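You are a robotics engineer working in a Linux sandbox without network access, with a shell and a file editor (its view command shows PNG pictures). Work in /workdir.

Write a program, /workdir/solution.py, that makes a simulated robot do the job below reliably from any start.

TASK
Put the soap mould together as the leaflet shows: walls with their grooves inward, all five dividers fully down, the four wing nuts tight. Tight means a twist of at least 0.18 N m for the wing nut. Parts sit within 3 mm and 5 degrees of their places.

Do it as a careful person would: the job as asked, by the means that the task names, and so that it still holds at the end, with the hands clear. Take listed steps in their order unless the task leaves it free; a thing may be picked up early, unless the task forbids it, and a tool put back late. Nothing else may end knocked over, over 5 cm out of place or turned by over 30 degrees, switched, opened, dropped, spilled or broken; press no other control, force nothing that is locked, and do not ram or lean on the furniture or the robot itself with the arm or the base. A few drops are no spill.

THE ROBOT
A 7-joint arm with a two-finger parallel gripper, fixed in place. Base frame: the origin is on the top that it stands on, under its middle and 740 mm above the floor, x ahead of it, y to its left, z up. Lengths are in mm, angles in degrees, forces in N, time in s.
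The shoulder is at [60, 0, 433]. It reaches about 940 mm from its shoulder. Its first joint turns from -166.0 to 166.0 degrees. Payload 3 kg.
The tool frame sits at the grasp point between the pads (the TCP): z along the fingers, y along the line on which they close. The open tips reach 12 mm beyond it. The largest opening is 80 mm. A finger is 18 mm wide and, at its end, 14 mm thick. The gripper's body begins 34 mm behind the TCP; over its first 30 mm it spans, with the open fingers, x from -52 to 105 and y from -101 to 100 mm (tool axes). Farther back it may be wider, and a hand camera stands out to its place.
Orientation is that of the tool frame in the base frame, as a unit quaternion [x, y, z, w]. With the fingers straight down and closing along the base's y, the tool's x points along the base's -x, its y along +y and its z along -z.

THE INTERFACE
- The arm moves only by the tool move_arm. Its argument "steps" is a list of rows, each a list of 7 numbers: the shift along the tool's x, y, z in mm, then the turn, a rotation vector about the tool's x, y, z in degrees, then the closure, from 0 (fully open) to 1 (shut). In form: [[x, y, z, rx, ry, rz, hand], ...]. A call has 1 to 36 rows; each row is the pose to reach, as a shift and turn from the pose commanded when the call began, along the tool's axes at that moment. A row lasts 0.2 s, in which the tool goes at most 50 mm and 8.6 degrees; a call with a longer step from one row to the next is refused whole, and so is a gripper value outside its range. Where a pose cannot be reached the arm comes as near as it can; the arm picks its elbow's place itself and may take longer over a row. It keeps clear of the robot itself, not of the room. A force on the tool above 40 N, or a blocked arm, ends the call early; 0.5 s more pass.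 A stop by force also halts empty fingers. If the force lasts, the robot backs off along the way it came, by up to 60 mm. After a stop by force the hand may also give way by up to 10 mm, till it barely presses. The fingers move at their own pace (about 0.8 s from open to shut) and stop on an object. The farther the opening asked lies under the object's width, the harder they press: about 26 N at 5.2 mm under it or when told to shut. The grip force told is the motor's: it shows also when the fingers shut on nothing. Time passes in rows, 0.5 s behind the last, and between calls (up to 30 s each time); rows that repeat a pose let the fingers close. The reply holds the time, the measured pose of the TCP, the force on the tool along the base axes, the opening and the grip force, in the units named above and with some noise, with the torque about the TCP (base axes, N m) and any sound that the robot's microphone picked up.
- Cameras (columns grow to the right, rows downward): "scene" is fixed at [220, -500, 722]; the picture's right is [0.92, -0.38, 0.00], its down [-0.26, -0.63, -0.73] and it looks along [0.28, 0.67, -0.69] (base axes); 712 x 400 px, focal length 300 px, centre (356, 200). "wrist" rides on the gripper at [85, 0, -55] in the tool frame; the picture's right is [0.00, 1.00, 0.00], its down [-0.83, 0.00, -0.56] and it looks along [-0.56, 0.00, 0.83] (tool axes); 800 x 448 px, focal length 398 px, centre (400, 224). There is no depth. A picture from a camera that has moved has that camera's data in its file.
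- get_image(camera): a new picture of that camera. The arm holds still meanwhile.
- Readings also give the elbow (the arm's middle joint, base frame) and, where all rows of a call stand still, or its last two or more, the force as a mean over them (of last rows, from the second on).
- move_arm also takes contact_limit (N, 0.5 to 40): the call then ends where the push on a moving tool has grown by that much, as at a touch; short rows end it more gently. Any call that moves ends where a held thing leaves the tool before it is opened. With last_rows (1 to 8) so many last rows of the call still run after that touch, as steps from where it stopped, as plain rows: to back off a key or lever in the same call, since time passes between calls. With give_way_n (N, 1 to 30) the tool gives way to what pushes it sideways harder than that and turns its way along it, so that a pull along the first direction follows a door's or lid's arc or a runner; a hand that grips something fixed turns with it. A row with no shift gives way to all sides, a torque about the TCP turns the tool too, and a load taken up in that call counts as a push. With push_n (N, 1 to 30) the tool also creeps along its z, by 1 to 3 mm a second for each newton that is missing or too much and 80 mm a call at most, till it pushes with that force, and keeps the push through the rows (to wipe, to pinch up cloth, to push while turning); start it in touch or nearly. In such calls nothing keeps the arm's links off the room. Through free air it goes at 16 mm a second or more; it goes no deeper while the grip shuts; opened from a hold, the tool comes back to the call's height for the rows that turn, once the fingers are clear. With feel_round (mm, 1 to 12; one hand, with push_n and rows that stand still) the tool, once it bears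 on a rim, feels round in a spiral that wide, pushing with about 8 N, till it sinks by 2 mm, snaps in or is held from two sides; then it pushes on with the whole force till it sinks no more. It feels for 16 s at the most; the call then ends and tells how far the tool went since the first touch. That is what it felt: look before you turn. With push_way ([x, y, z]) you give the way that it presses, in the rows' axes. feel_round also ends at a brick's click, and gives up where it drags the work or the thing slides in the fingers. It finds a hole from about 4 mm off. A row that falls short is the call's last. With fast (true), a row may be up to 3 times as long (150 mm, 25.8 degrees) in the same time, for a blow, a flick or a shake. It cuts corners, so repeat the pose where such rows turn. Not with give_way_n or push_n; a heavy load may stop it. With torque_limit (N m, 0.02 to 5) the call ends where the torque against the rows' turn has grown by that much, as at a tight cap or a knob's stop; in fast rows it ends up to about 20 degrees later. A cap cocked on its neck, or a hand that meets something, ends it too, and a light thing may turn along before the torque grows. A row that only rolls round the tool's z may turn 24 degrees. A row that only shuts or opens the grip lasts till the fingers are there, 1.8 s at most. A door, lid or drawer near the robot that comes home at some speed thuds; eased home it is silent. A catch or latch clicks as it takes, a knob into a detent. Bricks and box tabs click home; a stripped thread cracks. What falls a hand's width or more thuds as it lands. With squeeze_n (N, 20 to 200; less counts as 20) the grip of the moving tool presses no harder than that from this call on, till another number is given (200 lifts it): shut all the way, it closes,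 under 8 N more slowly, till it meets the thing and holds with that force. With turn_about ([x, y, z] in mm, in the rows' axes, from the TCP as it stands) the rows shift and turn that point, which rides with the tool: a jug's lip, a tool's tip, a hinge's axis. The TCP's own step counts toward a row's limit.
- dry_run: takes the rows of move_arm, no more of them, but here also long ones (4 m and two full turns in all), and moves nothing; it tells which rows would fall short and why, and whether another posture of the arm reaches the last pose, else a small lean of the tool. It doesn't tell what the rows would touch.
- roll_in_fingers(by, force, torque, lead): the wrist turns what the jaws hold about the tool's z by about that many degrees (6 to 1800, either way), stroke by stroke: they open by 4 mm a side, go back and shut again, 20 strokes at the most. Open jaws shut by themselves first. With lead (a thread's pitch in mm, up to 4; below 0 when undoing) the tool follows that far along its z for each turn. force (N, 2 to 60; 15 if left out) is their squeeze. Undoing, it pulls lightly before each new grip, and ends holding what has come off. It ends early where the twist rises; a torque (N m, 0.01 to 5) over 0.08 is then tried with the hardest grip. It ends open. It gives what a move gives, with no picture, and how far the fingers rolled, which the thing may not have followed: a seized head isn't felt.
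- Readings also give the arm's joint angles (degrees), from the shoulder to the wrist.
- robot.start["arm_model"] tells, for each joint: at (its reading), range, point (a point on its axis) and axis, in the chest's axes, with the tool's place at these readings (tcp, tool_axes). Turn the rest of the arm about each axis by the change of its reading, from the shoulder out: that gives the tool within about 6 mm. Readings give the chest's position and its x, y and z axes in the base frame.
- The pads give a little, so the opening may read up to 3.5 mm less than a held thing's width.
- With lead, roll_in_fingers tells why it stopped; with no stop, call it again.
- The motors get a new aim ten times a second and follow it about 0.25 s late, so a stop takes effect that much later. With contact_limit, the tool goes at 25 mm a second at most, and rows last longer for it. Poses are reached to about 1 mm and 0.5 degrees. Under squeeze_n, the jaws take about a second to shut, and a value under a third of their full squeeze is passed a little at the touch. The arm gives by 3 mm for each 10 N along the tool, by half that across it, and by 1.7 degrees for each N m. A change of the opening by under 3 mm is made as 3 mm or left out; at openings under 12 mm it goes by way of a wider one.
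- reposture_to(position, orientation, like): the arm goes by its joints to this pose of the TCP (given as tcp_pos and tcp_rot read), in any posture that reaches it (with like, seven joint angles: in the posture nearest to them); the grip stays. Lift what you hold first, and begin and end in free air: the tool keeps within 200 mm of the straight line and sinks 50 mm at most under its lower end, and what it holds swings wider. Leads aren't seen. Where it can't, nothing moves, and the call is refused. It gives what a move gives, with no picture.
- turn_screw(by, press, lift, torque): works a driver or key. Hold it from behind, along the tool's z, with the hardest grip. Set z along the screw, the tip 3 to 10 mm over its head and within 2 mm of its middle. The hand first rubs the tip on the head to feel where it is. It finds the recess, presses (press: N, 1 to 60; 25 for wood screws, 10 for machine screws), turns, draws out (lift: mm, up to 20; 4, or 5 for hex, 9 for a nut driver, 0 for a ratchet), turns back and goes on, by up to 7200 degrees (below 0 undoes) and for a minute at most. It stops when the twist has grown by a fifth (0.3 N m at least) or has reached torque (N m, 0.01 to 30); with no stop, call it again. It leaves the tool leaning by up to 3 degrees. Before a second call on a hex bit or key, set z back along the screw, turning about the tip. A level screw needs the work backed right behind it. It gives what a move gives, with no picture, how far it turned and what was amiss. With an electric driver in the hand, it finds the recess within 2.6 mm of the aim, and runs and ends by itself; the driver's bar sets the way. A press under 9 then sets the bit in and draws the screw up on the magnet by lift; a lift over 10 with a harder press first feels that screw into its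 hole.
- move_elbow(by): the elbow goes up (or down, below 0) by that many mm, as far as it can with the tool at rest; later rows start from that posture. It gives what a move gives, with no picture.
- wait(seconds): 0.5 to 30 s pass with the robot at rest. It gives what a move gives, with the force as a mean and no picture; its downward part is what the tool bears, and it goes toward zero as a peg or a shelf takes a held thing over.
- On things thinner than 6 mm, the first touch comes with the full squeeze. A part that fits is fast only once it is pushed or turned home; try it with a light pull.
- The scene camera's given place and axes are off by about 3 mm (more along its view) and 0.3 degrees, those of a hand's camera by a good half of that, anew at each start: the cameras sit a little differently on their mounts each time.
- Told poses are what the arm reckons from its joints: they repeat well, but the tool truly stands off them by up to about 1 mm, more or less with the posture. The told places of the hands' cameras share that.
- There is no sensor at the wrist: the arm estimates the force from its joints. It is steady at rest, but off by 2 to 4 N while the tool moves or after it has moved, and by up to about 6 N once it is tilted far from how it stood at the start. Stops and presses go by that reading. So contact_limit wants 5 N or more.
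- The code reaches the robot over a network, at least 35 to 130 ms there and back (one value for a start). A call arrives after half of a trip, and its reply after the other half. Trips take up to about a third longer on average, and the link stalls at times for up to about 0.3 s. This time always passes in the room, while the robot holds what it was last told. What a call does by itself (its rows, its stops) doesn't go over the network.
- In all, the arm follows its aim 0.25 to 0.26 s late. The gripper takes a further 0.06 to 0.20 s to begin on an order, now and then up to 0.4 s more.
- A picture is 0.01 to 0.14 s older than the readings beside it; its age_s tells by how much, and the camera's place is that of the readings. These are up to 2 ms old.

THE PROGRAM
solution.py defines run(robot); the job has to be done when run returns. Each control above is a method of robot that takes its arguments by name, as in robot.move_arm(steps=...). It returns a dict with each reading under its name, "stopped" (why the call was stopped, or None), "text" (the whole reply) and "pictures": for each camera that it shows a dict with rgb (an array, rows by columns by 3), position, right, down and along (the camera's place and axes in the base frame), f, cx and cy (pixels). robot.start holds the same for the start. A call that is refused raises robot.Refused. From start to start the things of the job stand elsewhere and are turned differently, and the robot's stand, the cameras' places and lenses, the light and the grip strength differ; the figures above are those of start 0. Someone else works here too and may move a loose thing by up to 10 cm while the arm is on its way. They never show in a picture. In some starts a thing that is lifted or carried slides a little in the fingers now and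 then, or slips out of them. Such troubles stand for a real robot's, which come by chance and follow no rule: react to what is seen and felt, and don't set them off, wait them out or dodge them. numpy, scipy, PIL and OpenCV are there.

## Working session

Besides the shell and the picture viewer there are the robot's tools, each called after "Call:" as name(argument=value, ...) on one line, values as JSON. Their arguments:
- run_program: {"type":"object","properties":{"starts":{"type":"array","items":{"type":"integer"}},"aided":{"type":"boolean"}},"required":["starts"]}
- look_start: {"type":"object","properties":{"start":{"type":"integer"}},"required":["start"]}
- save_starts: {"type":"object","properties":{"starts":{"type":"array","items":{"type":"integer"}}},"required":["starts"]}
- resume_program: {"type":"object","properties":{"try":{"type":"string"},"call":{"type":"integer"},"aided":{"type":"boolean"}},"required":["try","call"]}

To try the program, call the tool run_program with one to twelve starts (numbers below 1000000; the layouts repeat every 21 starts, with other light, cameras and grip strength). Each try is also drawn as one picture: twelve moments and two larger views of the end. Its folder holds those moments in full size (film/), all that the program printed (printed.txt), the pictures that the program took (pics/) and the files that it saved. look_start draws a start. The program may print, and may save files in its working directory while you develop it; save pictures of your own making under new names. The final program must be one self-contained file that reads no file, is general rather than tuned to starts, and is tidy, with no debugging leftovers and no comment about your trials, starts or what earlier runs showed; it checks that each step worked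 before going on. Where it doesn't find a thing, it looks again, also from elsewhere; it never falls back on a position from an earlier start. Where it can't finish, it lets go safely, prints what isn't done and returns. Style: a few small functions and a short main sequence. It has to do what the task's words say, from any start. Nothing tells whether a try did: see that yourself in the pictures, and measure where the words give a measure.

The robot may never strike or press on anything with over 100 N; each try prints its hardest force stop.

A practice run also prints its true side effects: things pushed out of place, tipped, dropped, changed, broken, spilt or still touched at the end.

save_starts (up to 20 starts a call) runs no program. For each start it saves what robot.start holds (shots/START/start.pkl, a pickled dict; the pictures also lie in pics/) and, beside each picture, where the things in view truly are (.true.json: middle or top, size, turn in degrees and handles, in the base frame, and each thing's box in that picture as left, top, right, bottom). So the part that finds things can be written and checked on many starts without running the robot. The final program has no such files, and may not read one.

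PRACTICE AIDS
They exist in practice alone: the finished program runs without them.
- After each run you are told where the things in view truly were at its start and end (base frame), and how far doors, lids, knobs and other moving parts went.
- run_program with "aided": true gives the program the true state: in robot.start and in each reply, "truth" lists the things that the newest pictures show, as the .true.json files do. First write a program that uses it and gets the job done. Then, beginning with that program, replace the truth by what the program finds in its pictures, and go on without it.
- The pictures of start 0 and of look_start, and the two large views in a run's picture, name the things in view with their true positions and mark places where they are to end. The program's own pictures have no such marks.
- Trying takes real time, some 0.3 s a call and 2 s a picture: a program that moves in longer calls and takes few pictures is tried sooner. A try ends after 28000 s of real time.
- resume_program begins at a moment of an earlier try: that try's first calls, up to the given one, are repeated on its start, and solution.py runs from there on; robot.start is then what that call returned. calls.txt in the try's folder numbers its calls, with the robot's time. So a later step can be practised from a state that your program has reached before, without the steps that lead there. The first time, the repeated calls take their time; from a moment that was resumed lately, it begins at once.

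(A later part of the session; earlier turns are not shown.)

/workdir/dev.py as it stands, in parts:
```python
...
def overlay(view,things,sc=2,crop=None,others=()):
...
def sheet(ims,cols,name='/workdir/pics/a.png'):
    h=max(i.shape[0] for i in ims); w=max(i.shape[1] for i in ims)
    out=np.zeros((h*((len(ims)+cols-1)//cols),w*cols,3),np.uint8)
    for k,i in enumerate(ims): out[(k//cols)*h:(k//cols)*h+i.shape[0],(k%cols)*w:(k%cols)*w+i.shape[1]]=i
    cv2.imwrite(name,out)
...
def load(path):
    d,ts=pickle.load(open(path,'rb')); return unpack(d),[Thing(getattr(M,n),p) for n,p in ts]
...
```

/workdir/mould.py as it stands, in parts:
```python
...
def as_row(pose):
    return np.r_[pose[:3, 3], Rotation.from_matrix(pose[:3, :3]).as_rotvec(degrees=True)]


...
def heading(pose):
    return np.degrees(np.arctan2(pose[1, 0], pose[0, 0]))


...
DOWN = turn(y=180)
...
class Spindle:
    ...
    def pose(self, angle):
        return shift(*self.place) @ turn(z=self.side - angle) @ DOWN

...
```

```bash
cd /workdir; cat > t34.py <<'E'
from dev import *
for run,ns in (('037_start43',(81,83,85,89,93)),('037_start45',(78,80,82,86))):
    for n in ns:
        v,ts=load(glob.glob(f'runs/{run}/v{n:03d}_*.pkl')[0])
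        print(run,n,'first',ts[0].pose[:3,3],round(heading(ts[0].pose),2),'held in base',as_row(inv(ts[0].pose)@ts[-1].pose),'tool in base',as_row(inv(ts[0].pose)@v.tool@DOWN), 'grip',(inv(ts[-1].pose)@v.tool)[:3,3])
ims=[]
for run,n in (('037_start43',85),('037_start45',82)):
    v,ts=load(glob.glob(f'runs/{run}/v{n:03d}_*.pkl')[0]); ims.append(overlay(v,ts,2))
sheet(ims,1)
E
python t34.py
```

```text
037_start43 81 first [ 669.58 -281.72    6.98] 44.93 held in base [-0.  0.  0.  0.  0.  0.] tool in base [ -0.53   0.11 146.82  -0.13   0.03 179.98] grip [ -0.53   0.11 146.82]
037_start43 83 first [ 526.97 -180.26   27.27] -45.06 held in base [  4.08 -21.99  84.16   0.01  -1.81   0.32] tool in base [   0.27  -21.9   119.      0.17    0.17 -179.7 ] grip [-2.71  0.11 34.94]
037_start43 85 first [ 526.64 -180.47   27.57] -45.08 held in base [  0.01 -21.87  53.04   0.05  -0.02   0.31] tool in base [  -2.71  -21.79   88.     -2.66    0.27 -179.7 ] grip [-2.7   0.13 34.95]
037_start43 89 first [ 526.29 -179.76   27.39] -45.08 held in base [ -0.21 -21.4   52.69  -0.06   0.05  -0.09] tool in base [ -3.57 -21.27  87.18   3.19  -0.1  179.9 ] grip [-3.4   0.09 34.49]
037_start43 93 first [ 526.03 -179.77   27.36] -45.08 held in base [ -0.19 -21.4   52.65  -0.13  -0.11  -0.11] tool in base [ -5.44 -21.26  85.31   3.08  -0.13 179.91] grip [-5.19  0.05 32.67]
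037_start45 78 first [321.85 -23.1    6.71] 135.01 held in base [-0.  0.  0. -0.  0. -0.] tool in base [-74.33   0.62 159.47  -0.03   0.13  -0.29] grip [-74.33   0.62 159.47]
037_start45 80 first [ 491.75 -215.84   27.86] -45.43 held in base [-0.04 -1.13 81.08  0.16 -0.35 90.18] tool in base [ -0.17  -0.53 130.34   0.08  -0.35  90.18] grip [ 0.88  0.02 49.26]
037_start45 82 first [ 491.97 -216.24   27.53] -45.44 held in base [ 0.28 -0.26 52.92  0.14 -0.48 89.72] tool in base [  0.08   0.29 102.18   0.03  -0.5   89.71] grip [ 0.89  0.02 49.25]
037_start45 86 first [ 491.79 -216.03   27.68] -45.42 held in base [ 0.54 -0.05 53.63 -0.36  0.43 89.9 ] tool in base [  0.56   1.25 102.73  -0.42   0.4   89.9 ] grip [ 0.87  0.02 49.11]
```

View /workdir/pics/a.png

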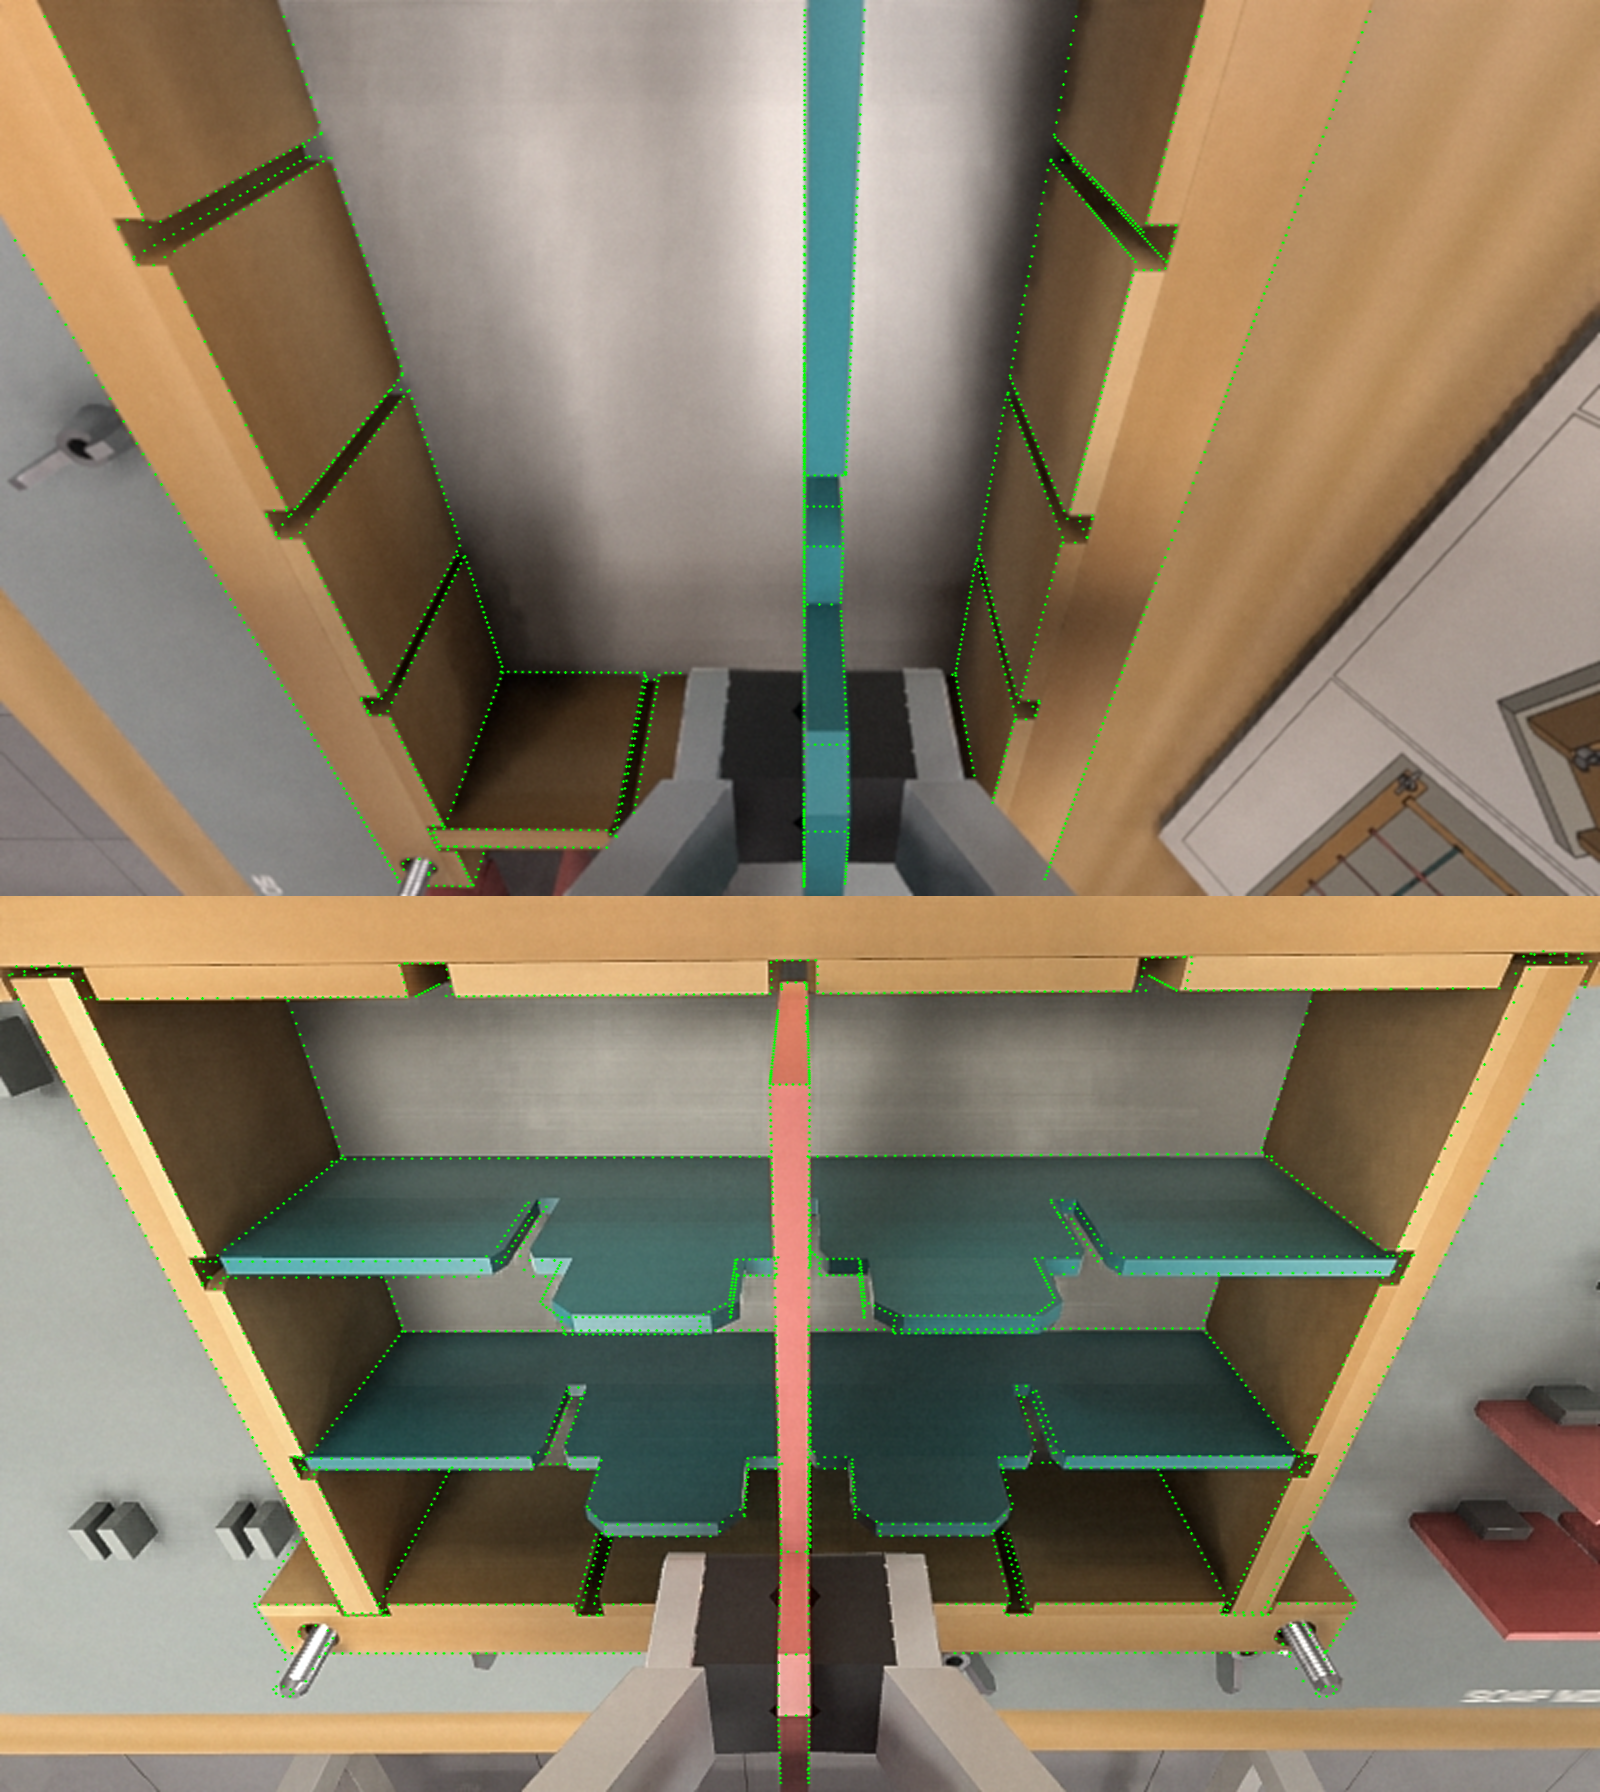

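```bash
cd /workdir; ls; wc -l src/*.py; cat dev.py
```

```text
__pycache__
cal11.pkl
dev.py
geo
geo.pkl
good_034.py
lib0.py
m11.pkl
m19.pkl
mont.py
mould.py
nut117.pkl
nut99.pkl
nuts11.pkl
o1.txt
o2.txt
pics
plot.py
rect.py
runs
shots
show.py
solution.py
src
src_035
start0
summ.py
summ2.py
summ3.py
t1.py
t10.py
t11.py
t12.py
t13.py
t14.py
t15.py
t16.py
t17.py
t18.py
t19.py
t2.py
t20.py
t21.py
t22.py
t23.py
t24.py
t25.py
t26.py
t27.py
t28.py
t3.py
t30.py
t31.py
t32.py
t33.py
t34.py
t4.py
t5.py
t6.py
t7.py
t8.py
t9.py
watch.sh
watch.txt
  254 src/a_geometry.py
  171 src/b_vision.py
  204 src/c_arm.py
  117 src/d_find.py
  150 src/e_bench.py
   97 src/ee_survey.py
  174 src/f_parts.py
  373 src/g_nuts.py
   64 src/h_main.py
 1604 total
import pickle,sys,time,json,glob,os,importlib
import numpy as np,cv2
np.set_printoptions(precision=2,suppress=True,linewidth=170)
src=''.join(open(f).read() for f in sorted(glob.glob('/workdir/src/*.py')))
if not os.path.exists('/workdir/mould.py') or open('/workdir/mould.py').read()!=src: open('/workdir/mould.py','w').write(src)
sys.path.insert(0,'/workdir')
import mould as M
from mould import *
def overlay(view,things,sc=2,crop=None,others=()):
    im=cv2.resize(view.rgb.astype(np.uint8)[...,::-1],None,fx=sc,fy=sc,interpolation=cv2.INTER_CUBIC)
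    allpx=[]
    for t in things:
        pts,px,nm=view.edges(t,[o for o in list(things)+list(others) if o is not t])
        allpx.append(px)
        for p in px: cv2.circle(im,tuple(((p+.5)*sc*8-4).round().astype(int)),6,(0,255,0),-1,cv2.LINE_AA,3)
    if crop:
        c=(np.vstack(allpx).mean(0)*sc).astype(int) if len(np.vstack(allpx)) else np.array([400,224])*sc
        im=cv2.getRectSubPix(im,(crop,crop),(float(c[0]),float(c[1])))
    return im
def sheet(ims,cols,name='/workdir/pics/a.png'):
    h=max(i.shape[0] for i in ims); w=max(i.shape[1] for i in ims)
    out=np.zeros((h*((len(ims)+cols-1)//cols),w*cols,3),np.uint8)
    for k,i in enumerate(ims): out[(k//cols)*h:(k//cols)*h+i.shape[0],(k%cols)*w:(k%cols)*w+i.shape[1]]=i
    cv2.imwrite(name,out)
MOUNT0=shift(85,0,-55.3)@turn(y=-34.2)@turn(z=90)
def mkview(r,mount=MOUNT0):
    p=r['pictures']['wrist']; tool=camera_pose(p)@inv(MOUNT0); tool[:3,3]=r['tcp_pos']
    return View(p,tool,mount,r['opening'])
def bundle(views,things,slacks,reaches=(8,6,4,3,2,2,1.5,1.5),vs=(0.3,0.3,0.3,.03,.03,.03),ms=(3,3,3,.3,.3,.3),others=()):
    n=6*(1+len(things)+len(views))
    sig=np.r_[ms,np.ravel(slacks),np.tile(vs,len(views))]+1e-4; total=np.zeros(n)
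    for reach in reaches:
        A=np.diag(1/sig**2); b=-total/sig**2; res=[]
        for i,v in enumerate(views):
            for j,t in enumerate(things):
                pts,nm,off,w=observe(v,t,[o for o in list(things)+list(others) if o is not t],reach)
                if not len(pts): continue
                J=np.zeros((len(pts),n))
                J[:,:6]=-slopes(v,v.camera,carry(inv(v.camera)@t.pose,pts),nm)
                J[:,6+6*j:12+6*j]=slopes(v,t.pose,pts,nm)
                k=6*(1+len(things)+i)
                J[:,k:k+6]=-slopes(v,v.tool,carry(inv(v.tool)@t.pose,pts),nm)
                A+=J.T@(J*w[:,None]); b+=J.T@(w*off); res.append((w*off**2).sum()/w.sum() if w.sum()>0 else 0)
        d=np.linalg.solve(A,b); total+=d
        m=views[0].mount@twist(d[:6])
        for j,t in enumerate(things): t.pose=t.pose@twist(d[6+6*j:12+6*j])
        for i,v in enumerate(views):
            k=6*(1+len(things)+i); v.mount=m; v.tool=v.tool@twist(d[k:k+6])
    return total.reshape(-1,6),np.sqrt(np.diag(inv(A))).reshape(-1,6),np.sqrt(np.mean(res))
def truth_frame(s):
    T=[t for c in ('scene','wrist') for t in json.load(open(f'/workdir/shots/{s}/pics/000_{c}.true.json'))['things']]
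    return frame_from(T),T
def frame_from(ts):
    ts=list({(t['name'],tuple(t['centre'])):t for t in ts}.values())
    ld=[t for t in ts if t['name']=='long divider']; cd=[t for t in ts if t['name']=='cross divider']
    yaw=(ld[0]['yaw']+90) if ld else (cd[0]['yaw']+180)
    R=turn(z=yaw)[:2,:2]
    b=[t for t in ts if t['name']=='mould base']
    if b: o=np.array(b[0]['centre'][:2])
    elif len(ld)==2: o=np.mean([t['centre'][:2] for t in ld],0)-R@[195.5,30]
    else: o=np.mean([t['centre'][:2] for t in cd],0)-R@[-255,61]
    return shift(*o,28)@turn(z=yaw)
def pack(v): return dict(jpg=cv2.imencode('.png',v.rgb.astype(np.uint8),[cv2.IMWRITE_PNG_COMPRESSION,1])[1],f=v.focal,cx=v.centre[0]+.5,cy=v.centre[1]+.5,tool=v.tool,mount=v.mount,opening=v.opening)
def unpack(d): return View({**d,'rgb':cv2.imdecode(d['jpg'],1)} if 'jpg' in d else d,d['tool'],d['mount'],d['opening'])
def saved(s):
    D=pickle.load(open(f'/workdir/runs/0{13 if s<11 else 14}_start{s}/survey.pkl','rb'))
    return [unpack(v) for v in D['views']],unpack(D['scene']),shift(z=2)@D['B'],D['truth']
SH={'long wall':LONG_WALL,'end wall':END_WALL,'long divider':LONG_DIVIDER,'cross divider':CROSS_DIVIDER}
def true_things(T):
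    return [Thing(SH[t['name']],shift(*t['centre'])@turn(z=t['yaw'])@shift(*-SH[t['name']].middle)) for t in T if t['name'] in SH]
NLOG=[0]
def log(*a,view=None,things=()):
    open('log.txt','a').write(('[%d] '%(NLOG[0]+1) if view is not None else '')+' '.join(('%.2f'%x if isinstance(x,float) else str(x)[:(16 if 'force on the tool changed' in str(x) else 300)]) for x in a)+'\n')
    if view is not None:
        NLOG[0]+=1
        pickle.dump((pack(view),[([k for k,v in vars(M).items() if v is t.shape][0],t.pose) for t in things]),open('v%03d_%s.pkl'%(NLOG[0],a[0]),'wb'))
M.log=log
def load(path):
    d,ts=pickle.load(open(path,'rb')); return unpack(d),[Thing(getattr(M,n),p) for n,p in ts]
def aided_bench(robot,s):
    a=Arm(robot); V,S,B,T=saved(s%21); b=Bench(a); b.base=Thing(BASE,B); b.loose=true_things([t for t in T if t.get('tilt',0)<30])
    b.leaflet=[Thing(LEAFLET,B@shift(0,-148,-28)@turn(x=29.5))]
    a.line(lifted(a.pose,400)); views=[]
    for x,y,yw,lean in ((150,60,0,20),(60,60,180,15),(20,60,90,0),(-60,60,-60,10)):
        a.travel(a.facing(carry(B,(x,y,0)),290,heading(B)+yw,lean)); views.append(a.look())
    a.mount=calibrate(views,[b.base],[(5,5,.3,.05,.05,2)]); print('mount',as_row(inv(a.told_mount)@a.mount))
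    return b,T
class Resumed:
    def __init__(s,robot,n):
        s.r=robot; st=pickle.load(open(f'/workdir/shots/{n%21}/start.pkl','rb'))
        s.start={**robot.start,**{k:st[k] for k in ('arm_model','chest position','chest axes')},'pictures':robot.get_image(camera='wrist')['pictures']}
    def __getattr__(s,n): return getattr(s.r,n)
```

```bash
cd /workdir; cat src/a_geometry.py src/b_vision.py
```

```text
"""Puts the soap mould together: long walls, end walls, long dividers, cross dividers, wing nuts.

Lengths are in mm and angles in degrees; poses are 4 x 4 matrices in the robot's base frame.
Every part is found and measured by fitting the edges of its model to the hand camera's pictures.
"""
import itertools

import cv2
import numpy as np
from numpy.linalg import inv, norm
from scipy import fft, ndimage
from scipy.spatial import ConvexHull
from scipy.spatial.transform import Rotation


class Trouble(Exception):
    """A step did not work."""


# ---------------------------------------------------------------- poses

def shift(x=0.0, y=0.0, z=0.0):
    pose = np.eye(4)
    pose[:3, 3] = x, y, z
    return pose


def turn(x=0.0, y=0.0, z=0.0):
    pose = np.eye(4)
    pose[:3, :3] = Rotation.from_rotvec([x, y, z], degrees=True).as_matrix()
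    return pose


def twist(row):
    """The pose for a shift and a rotation vector."""
    return shift(*row[:3]) @ turn(*row[3:6])


def as_row(pose):
    return np.r_[pose[:3, 3], Rotation.from_matrix(pose[:3, :3]).as_rotvec(degrees=True)]


def carry(pose, points):
    return np.asarray(points, float) @ pose[:3, :3].T + pose[:3, 3]


def heading(pose):
    return np.degrees(np.arctan2(pose[1, 0], pose[0, 0]))


def tilt(pose):
    return np.degrees(np.arccos(np.clip(pose[2, 2], -1, 1)))


def wrap(angle):
    return (angle + 180) % 360 - 180


def unit(vectors):
    return vectors / np.maximum(norm(vectors, axis=-1, keepdims=True), 1e-9)


# ---------------------------------------------------------------- models

def box(xs, ys, zs):
    return np.array(list(itertools.product(xs, ys, zs)), float)


def ring(x, y, z, radius, count=12):
    angles = np.linspace(0, 2 * np.pi, count + 1)
    return np.c_[x + radius * np.cos(angles), y + radius * np.sin(angles), np.full(count + 1, z)]


def layer(outline, axis, level):
    return np.insert(np.array(outline + outline[:1], float), axis, level, axis=1)


def prism(near, far):
    """The edges of a prism between two closed outlines."""
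    return [near, far] + [np.array(pair) for pair in zip(near[:-1], far[:-1])]


def dotted(lines, spacing):
    """Points along the lines, their tangents, and the widest spacing at which each is still kept."""
    points, tangents, ranks = [np.zeros((0, 3))], [np.zeros((0, 3))], [np.zeros(0)]
    for line in lines:
        for a, b in zip(line[:-1], line[1:]):
            steps = np.arange(int(norm(b - a) / spacing + 0.6))
            points.append(a + (b - a) * (steps[:, None] + 0.5) / max(len(steps), 1))
            tangents.append(np.tile(unit(b - a), (len(steps), 1)))
            offsets = steps - len(steps) // 2
            ranks.append(np.where(offsets, (offsets & -offsets) * spacing, 2 * norm(b - a)))
    return np.vstack(points), np.vstack(tangents), np.concatenate(ranks)


class Shape:
    """Edges that a picture may show, convex solids that hide them, and upright round pieces."""

    def __init__(self, lines, solids, rounds=(), spacing=3.0):
        self.points, self.tangents, _ = dotted(lines, spacing)
        self.dots = dotted(lines, 0.5)
        self.faces = [np.unique(ConvexHull(solid).equations.round(5), axis=0) for solid in solids]
        self.solids, self.corners = solids, np.vstack(solids)
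        self.middle = (self.corners.min(0) + self.corners.max(0)) / 2
        self.rounds, self.spacing = rounds, spacing

    def outline(self, eye):
        """Points and tangents on the edges, with the flanks of the round pieces as seen from eye."""
        kept = self.dots[2] > np.maximum(norm(self.dots[0] - eye, axis=1) * self.spacing / 400, 0.1)
        points, tangents = [self.dots[0][kept]], [self.dots[1][kept]]
        for x, y, (z0, r0), (z1, r1) in self.rounds:
            away = eye[:2] - (x, y)
            reach = (r0 + (r1 - r0) * (eye[2] - z0) / (z1 - z0)) / max(norm(away), 1e-6)
            if abs(reach) >= 1:
                continue
            for side in (-1, 1):
                angle = np.arctan2(away[1], away[0]) + side * np.arccos(reach)
                a, b = (np.array([x + r * np.cos(angle), y + r * np.sin(angle), z]) for z, r in ((z0, r0), (z1, r1)))
                share = np.arange(0.5, (z1 - z0) / self.spacing) * self.spacing / (z1 - z0)
                points.append(a + share[:, None] * (b - a))
                tangents.append(np.tile(unit(b - a), (len(share), 1)))
        return np.vstack(points), np.vstack(tangents)

    def hides(self, points, eye, skin=0.15):
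        """For each point: does the line from it to eye pass through the shape?"""
        hidden = np.zeros(len(points), bool)
        for faces in self.faces:
            depth = points @ faces[:, :3].T + faces[:, 3] + skin
            rate = (eye - points) @ faces[:, :3].T
            cut = -depth / np.where(abs(rate) < 1e-9, 1e-9, rate)
            enter = np.where(rate < -1e-9, cut, 0).max(1).clip(0)
            leave = np.where(rate >= -1e-9, cut, 1).min(1).clip(None, 1)
            hidden |= enter < leave
        return hidden

    def depth(self, points):
        """For each point: about how far it lies outside the shape (below 0: inside)."""
        return np.min([(points @ faces[:, :3].T + faces[:, 3]).max(1) for faces in self.faces], axis=0)


BOARD_TOP, BASE_HEIGHT, WALL_HEIGHT, STUD_HEIGHT, TAB_TOP = 8.0, 20.0, 45.0, 59.0, 61.0
STUD_X, STUD_Y, WALL_Y, END_X, LONG_Y, CROSS_X = 112.0, 74.0, 72.0, 98.5, 21.5, 48.0
STUDS = [(x, y) for x in (STUD_X, -STUD_X) for y in (STUD_Y, -STUD_Y)]


def base_shape():
    """The origin is the middle of the plate's top; its rounded rim shows a little lower."""
    rim = [(-131, -91), (131, -91), (131, 91), (-131, 91)]
    lines = [layer(rim, 2, -1.4)] + [ring(x, y, STUD_HEIGHT, 2.2, 8) for x, y in STUDS]
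    solids = [box((-131, 131), (-91, 91), (-BASE_HEIGHT, -1.4))]
    solids += [np.vstack([ring(x, y, z, 2.9, 8) for z in (0, STUD_HEIGHT - 1)]) for x, y in STUDS]
    return Shape(lines, solids, [(x, y, (0, 3.0), (STUD_HEIGHT - 1, 3.0)) for x, y in STUDS])


def wall_shape(length, thickness, depth, grooves, holes=(), lead=0):
    """The origin is under the middle; the grooves, as (x, width), open toward +y."""
    front, floor, end = thickness / 2, thickness / 2 - depth, length / 2

    def plan(flare):
        corners = [(end, front), (end, -front), (-end, -front), (-end, front)]
        for x, width in grooves:
            half = width / 2 + flare
            corners += [(x - half, front), (x - half, floor), (x + half, floor), (x + half, front)]
        return corners

    lines = prism(layer(plan(0), 2, 0), layer(plan(0), 2, WALL_HEIGHT))
    lines[1] = layer(plan(1), 2, WALL_HEIGHT)
    for upright in lines[2:6]:
        upright[0, 2] = lead
    corners = lines[0][:4]
    tapered, raised = corners - corners * (lead / length, 0, 0), corners + (0, 0, lead)
    lines[0] = np.vstack([tapered[0], raised[:2], tapered[1:3], raised[2:], tapered[3], lines[0][4:-1], tapered[0]])
    lines += [ring(x, y, z, 4.0, 8) for x, y in holes for z in (0, WALL_HEIGHT)]
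    lands = [-end] + [x + side * width / 2 for x, width in grooves for side in (-1, 1)] + [end]
    solids = [box((-end, end), (-front, floor), (0, WALL_HEIGHT))]
    solids += [box(lands[k:k + 2], (floor - 1, front), (0, WALL_HEIGHT)) for k in range(0, len(lands), 2)]
    return Shape(lines, solids)


def divider_shape(length, tabs, top_slots=(), bottom_slots=()):
    """The origin is under the middle."""
    end, top = length / 2, 44.0
    slot = [(-3.5, 0), (-2, 3), (-2, 22), (2, 22), (2, 3), (3.5, 0)]
    lower = [[(x + dx, dz) for dx, dz in slot] for x in bottom_slots]
    upper = [[(x - dx, top - dz) for dx, dz in slot] for x in top_slots]
    upper += [[(x + 14, top), (x + 14, TAB_TOP - 4), (x + 10, TAB_TOP), (x - 10, TAB_TOP),
               (x - 14, TAB_TOP - 4), (x - 14, top)] for x in tabs]
    outline = [(-end, top), (-end, 3), (1.5 - end, 0), *sum(lower, []), (end - 1.5, 0), (end, 3), (end, top)]
    outline += sum(sorted(upper, reverse=True), [])
    lands = [-end] + [x + side * 2 for x in top_slots for side in (-1, 1)] + [end]
    solids = [box((-end, end), (-1.5, 1.5), (0, top / 2))]
    solids += [box(lands[k:k + 2], (-1.5, 1.5), (top / 2 - 1, top)) for k in range(0, len(lands), 2)]
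    solids += [box((x - 14, x + 14), (-1.5, 1.5), (top - 1, TAB_TOP)) for x in tabs]
    return Shape(prism(layer(outline, 1, -1.5), layer(outline, 1, 1.5)), solids)


def nut_shape():
    """The origin is under the boss; the wings spread along x."""
    wing = [(6.6, 1.4), (11.1, 3.0), (16.0, 10.9), (15.5, 16.1), (10.9, 17.0), (5.3, 9.4)]
    lines = [ring(0, 0, 0, 6.9, 24), ring(0, 0, 9.1, 5.5, 20), ring(0, 0, 0, 3.8, 14), ring(0, 0, 9.1, 3.1, 12)]
    solids = [np.vstack([ring(0, 0, 0, 6.9, 16), ring(0, 0, 9.1, 5.5, 16)])]
    for side in (-1, 1):
        faces = [layer([(side * x, z) for x, z in wing], 1, y) for y in (-1.5, 1.5)]
        lines += prism(*faces)
        solids.append(np.vstack(faces))
    return Shape(lines, solids, [(0, 0, (0, 6.9), (9.1, 5.5))], spacing=1.5)


def finger_shape(side):
    """In the tool's axes, from the face of the pad."""
    def slab(x, ys, zs):
        return box((-x, x), side * np.array(ys), zs)
    lines = [np.array([(8.55, side * y, z) for y, z in ((1, 9.65), (9.4, 9.65), (9.4, -5.3), (2, -5.3))]),
             np.array([(-7.95, side * y, -5.85) for y in (2, 7)])]
    stem = np.vstack([slab(8, (8, 14), (-4,)), slab(10.5, (8, 26), (-34,))])
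    return Shape(lines, [slab(7.9, (0, 14), (-5.3, 9.65)) + (0.3, 0, 0), stem], spacing=1.0)


BASE = base_shape()
LONG_WALL = wall_shape(244, 18, 4, [(-END_X, 9), (-CROSS_X, 4), (0, 4), (CROSS_X, 4), (END_X, 9)],
                       [(x, WALL_Y - STUD_Y) for x in (-STUD_X, STUD_X)])
END_WALL = wall_shape(132, 8, 3, [(-LONG_Y, 4), (LONG_Y, 4)], lead=3)
LONG_DIVIDER = divider_shape(194, (-24, 24), top_slots=(-CROSS_X, 0, CROSS_X))
CROSS_DIVIDER = divider_shape(132, (0,), bottom_slots=(-LONG_Y, LONG_Y))
NUT = nut_shape()
FINGERS = {side: finger_shape(side) for side in (-1, 1)}


class Thing:
    """A shape at a pose."""

    def __init__(self, shape, pose):
        self.shape, self.pose, self.bounded, self.extent = shape, pose, None, None

    @property
    def middle(self):
        return carry(self.pose, self.shape.middle)

    @property
    def bounds(self):
        """The lowest and the highest corner of its bounding box."""
        if self.bounded is not self.pose:
            corners = carry(self.pose, self.shape.corners)
            self.bounded, self.extent = self.pose, np.array([corners.min(0), corners.max(0)])
        return self.extent

    def may_hide(self, points, eye):
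        """Does its bounding box meet that of the lines from the points to eye, up to its own height?"""
        low, high = self.bounds + [[-2], [2]]
        share = ((high[2] - points[:, 2:]) / np.maximum(eye[2] - points[:, 2:], 1e-6)).clip(0, 1)
        ends = np.vstack([points, points + share * (eye - points)])
        return (ends.min(0) < high).all() and (ends.max(0) > low).all()


# ---------------------------------------------------------------- pictures and edge fitting

GAMMA = 2.2


def camera_pose(picture):
    pose = shift(*picture["position"])
    axes = np.array([picture["right"], picture["down"], picture["along"]]).T
    pose[:3, :3] = Rotation.from_matrix(axes).as_matrix()
    return pose


class View:
    """One picture, with the pose of the tool and of the camera on it."""

    def __init__(self, picture, tool, mount, opening):
        self.rgb = picture["rgb"].astype(np.float32)
        self.light = cv2.GaussianBlur(self.rgb ** GAMMA, (0, 0), 0.7)
        self.focal, self.centre = picture["f"], np.array([picture["cx"], picture["cy"]]) - 0.5
        self.size = np.array(self.rgb.shape[1::-1])
        self.tool, self.mount, self.opening = tool, mount, opening

    @property
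    def fingers(self):
        sides = () if self.opening is None else (-1, 1)
        return [Thing(FINGERS[side], self.tool @ shift(y=side * self.opening / 2)) for side in sides]

    @property
    def camera(self):
        return self.tool @ self.mount

    def project(self, points):
        local = carry(inv(self.camera), points)
        depth = np.where(local[..., 2:] > 1, local[..., 2:], 1e-3)
        return self.focal * local[..., :2] / depth + self.centre

    def rays(self, pixels):
        flat = (np.asarray(pixels, float) - self.centre) / self.focal
        return unit(np.concatenate([flat, np.ones_like(flat[..., :1])], -1)) @ self.camera[:3, :3].T

    def on_level(self, pixels, height):
        rays, eye = self.rays(pixels), self.camera[:3, 3]
        return eye + rays * (height - eye[2]) / np.minimum(rays[..., 2:], -1e-3)

    def inside(self, pixels, margin=4):
        return ((pixels > margin) & (pixels < self.size - 1 - margin)).all(-1)

    @staticmethod
    def sample(pixels, image):
        flat = pixels.reshape(len(pixels), -1, 2).astype(np.float32)
        values = cv2.remap(image, flat, None, cv2.INTER_LINEAR, borderMode=cv2.BORDER_REPLICATE)
        return values.reshape(pixels.shape[:-1] + image.shape[2:])

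    def unhidden(self, others=()):
        """A mask of the picture that is 0 on the fingers and on the other things."""
        mask = np.ones(self.rgb.shape[:2], np.float32)
        for thing in [*self.fingers, *others]:
            for solid in thing.shape.solids:
                corners = self.project(carry(thing.pose, solid)).clip(-9999, 9999)
                cv2.fillConvexPoly(mask, cv2.convexHull(corners.astype(np.int32)), 0)
        return cv2.erode(mask, np.ones((11, 11)))

    def clear(self, points, others, skin=-1.0):
        """For each point: is it in the picture, with no finger or other thing before it?"""
        seen = self.inside(self.project(points))
        for other in others:
            if seen.any() and other.may_hide(points[seen], self.camera[:3, 3]):
                back = inv(other.pose)
                seen[seen] = ~other.shape.hides(carry(back, points[seen]), carry(back, self.camera[:3, 3]), skin)
        return seen

    def edges(self, thing, others=(), bare=False):
        """The thing's visible edge points: in its own frame, as pixels, and their normals in the picture."""
        eye = carry(inv(thing.pose), self.camera[:3, 3])
        points, tangents = thing.shape.outline(eye)
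        placed = carry(thing.pose, points)
        pixels = self.project(placed)
        along = self.project(carry(thing.pose, points + tangents * 0.1)) - pixels
        seen = ~thing.shape.hides(points, eye) & (norm(np.cross(unit(points - eye), tangents), axis=1) > 0.2)
        if not bare:
            seen[seen] = self.clear(placed[seen], [f for f in self.fingers if f.shape is not thing.shape])
            seen[seen] = self.clear(placed[seen], [other for other in others if other is not thing], skin=0.4)
        along = unit(along[seen])
        return points[seen], pixels[seen], np.c_[-along[:, 1], along[:, 0]]

    def contrast(self, pixels, normals, reach):
        """Offsets along the normals, how steeply the light changes there, and how clear a step that is (0 to 1)."""
        offsets = np.arange(-reach - 4, reach + 4.1, 0.5)
        tangents = np.c_[normals[:, 1], -normals[:, 0]]
        grid = (pixels[:, None, None] + offsets[None, :, None, None] * normals[:, None, None]
                + np.array([-1.5, 0, 1.5])[None, None, :, None] * tangents[:, None, None])
        light = self.sample(grid, self.light).mean(2)
        colours = light ** (1 / GAMMA)
        slope = colours[:, 2:] - colours[:, :-2]
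        sharp = norm(slope[:, 6:-6] - (slope[:, :-12] + slope[:, 12:]) / 2, axis=2)
        step = np.minimum(norm(slope[:, 6:-6], axis=2), sharp)
        level = 1.5 + 0.025 * norm(colours[:, 7:-7], axis=2)
        return offsets[7:-7], norm(light[:, 8:-6] - light[:, 6:-8], axis=2), step ** 2 / (step ** 2 + level ** 2)

    def match(self, pixels, normals, reach):
        """For each edge point the likeliest step in the picture: its offset and its weight."""
        offsets, steep, quality = self.contrast(pixels, normals, reach + 0.5)
        peak = (steep[:, 1:-1] >= steep[:, :-2]) & (steep[:, 1:-1] > steep[:, 2:])
        worth = peak * quality[:, 1:-1] * np.exp(-(offsets[1:-1] / reach) ** 2)
        rows, best = np.arange(len(pixels)), worth.argmax(1) + 1
        before, at, after = (steep[rows, best + k] for k in (-1, 0, 1))
        fine = (0.25 * (after - before) / np.maximum(2 * at - before - after, 1e-6)).clip(-0.25, 0.25)
        return offsets[best] + fine, quality[rows, best] * peak.any(1)


def slopes(view, pose, points, normals):
    """How far edge points move along their normals for small shifts and turns of their own frame."""
    relative = inv(view.camera) @ pose
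    local = carry(relative, points)
    pull = np.c_[normals, -(normals * local[:, :2]).sum(1) / local[:, 2]] * view.focal / local[:, 2:]
    own = pull @ relative[:3, :3]
    return np.c_[own, np.radians(np.cross(points, own))]


def observe(view, thing, others, reach):
    """Edge points with their normals, the offsets to the picture's edges and robust weights."""
    points, pixels, normals = view.edges(thing, others)
    if not len(points):
        return points, normals, np.zeros(0), np.zeros(0)
    offsets, quality = view.match(pixels, normals, reach)
    return points, normals, offsets, quality / (1 + (offsets / (0.45 * reach)) ** 2)


def fit(thing, views, slack, others=(), reaches=(6, 4, 3, 2, 1.5, 1.5)):
    """Moves the thing onto the pictures' edges; slack is the doubt in its six own coordinates."""
    first, stiffness = thing.pose, 1 / np.square(np.array(slack, float) + 1e-4)
    for reach in reaches:
        matrix, right = np.diag(stiffness), -stiffness * as_row(inv(first) @ thing.pose)
        for view in views:
            points, normals, offsets, weights = observe(view, thing, others, reach)
            rows = slopes(view, thing.pose, points, normals)
            matrix, right = matrix + rows.T @ (rows * weights[:, None]), right + rows.T @ (weights * offsets)
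        thing.pose = thing.pose @ twist(np.linalg.solve(matrix, right))
    return support(thing, views, others)


def support(thing, views, others=(), reach=1.5):
    """The share of the thing's visible edges that the pictures bear out."""
    weights = np.concatenate([observe(view, thing, others, reach)[3] for view in views])
    return weights.sum() / (len(weights) + 10)


def calibrate(views, things, slacks, reaches=(8, 6, 4, 3, 2, 2, 1.5, 1.5)):
    """Fits the things, the camera's mount and a small error of each view's pose together; returns the mount."""
    doubt = np.r_[3, 3, 3, 0.3, 0.3, 0.3, np.ravel(slacks), np.tile((0.3, 0.3, 0.3, 0.03, 0.03, 0.03), len(views))] + 1e-4
    moved = np.zeros(len(doubt))
    for reach in reaches:
        matrix, right = np.diag(1 / doubt ** 2), -moved / doubt ** 2
        for (i, view), (j, thing) in itertools.product(enumerate(views, len(things) + 1), enumerate(things, 1)):
            points, normals, offsets, weights = observe(view, thing, things, reach)
            rows = np.zeros((len(points), len(doubt) // 6, 6))
            rows[:, j] = slopes(view, thing.pose, points, normals)
            for k, frame in ((0, view.camera), (i, view.tool)):
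                rows[:, k] = -slopes(view, frame, carry(inv(frame) @ thing.pose, points), normals)
            rows = rows.reshape(len(points), len(doubt))
            matrix, right = matrix + rows.T @ (rows * weights[:, None]), right + rows.T @ (weights * offsets)
        change = np.linalg.solve(matrix, right)
        moved += change
        steps = [twist(row) for row in change.reshape(-1, 6)]
        for thing, step in zip(things, steps[1:]):
            thing.pose = thing.pose @ step
        for view, step in zip(views, steps[len(things) + 1:]):
            view.tool, view.mount = view.tool @ step, view.mount @ steps[0]
    return views[0].mount
```

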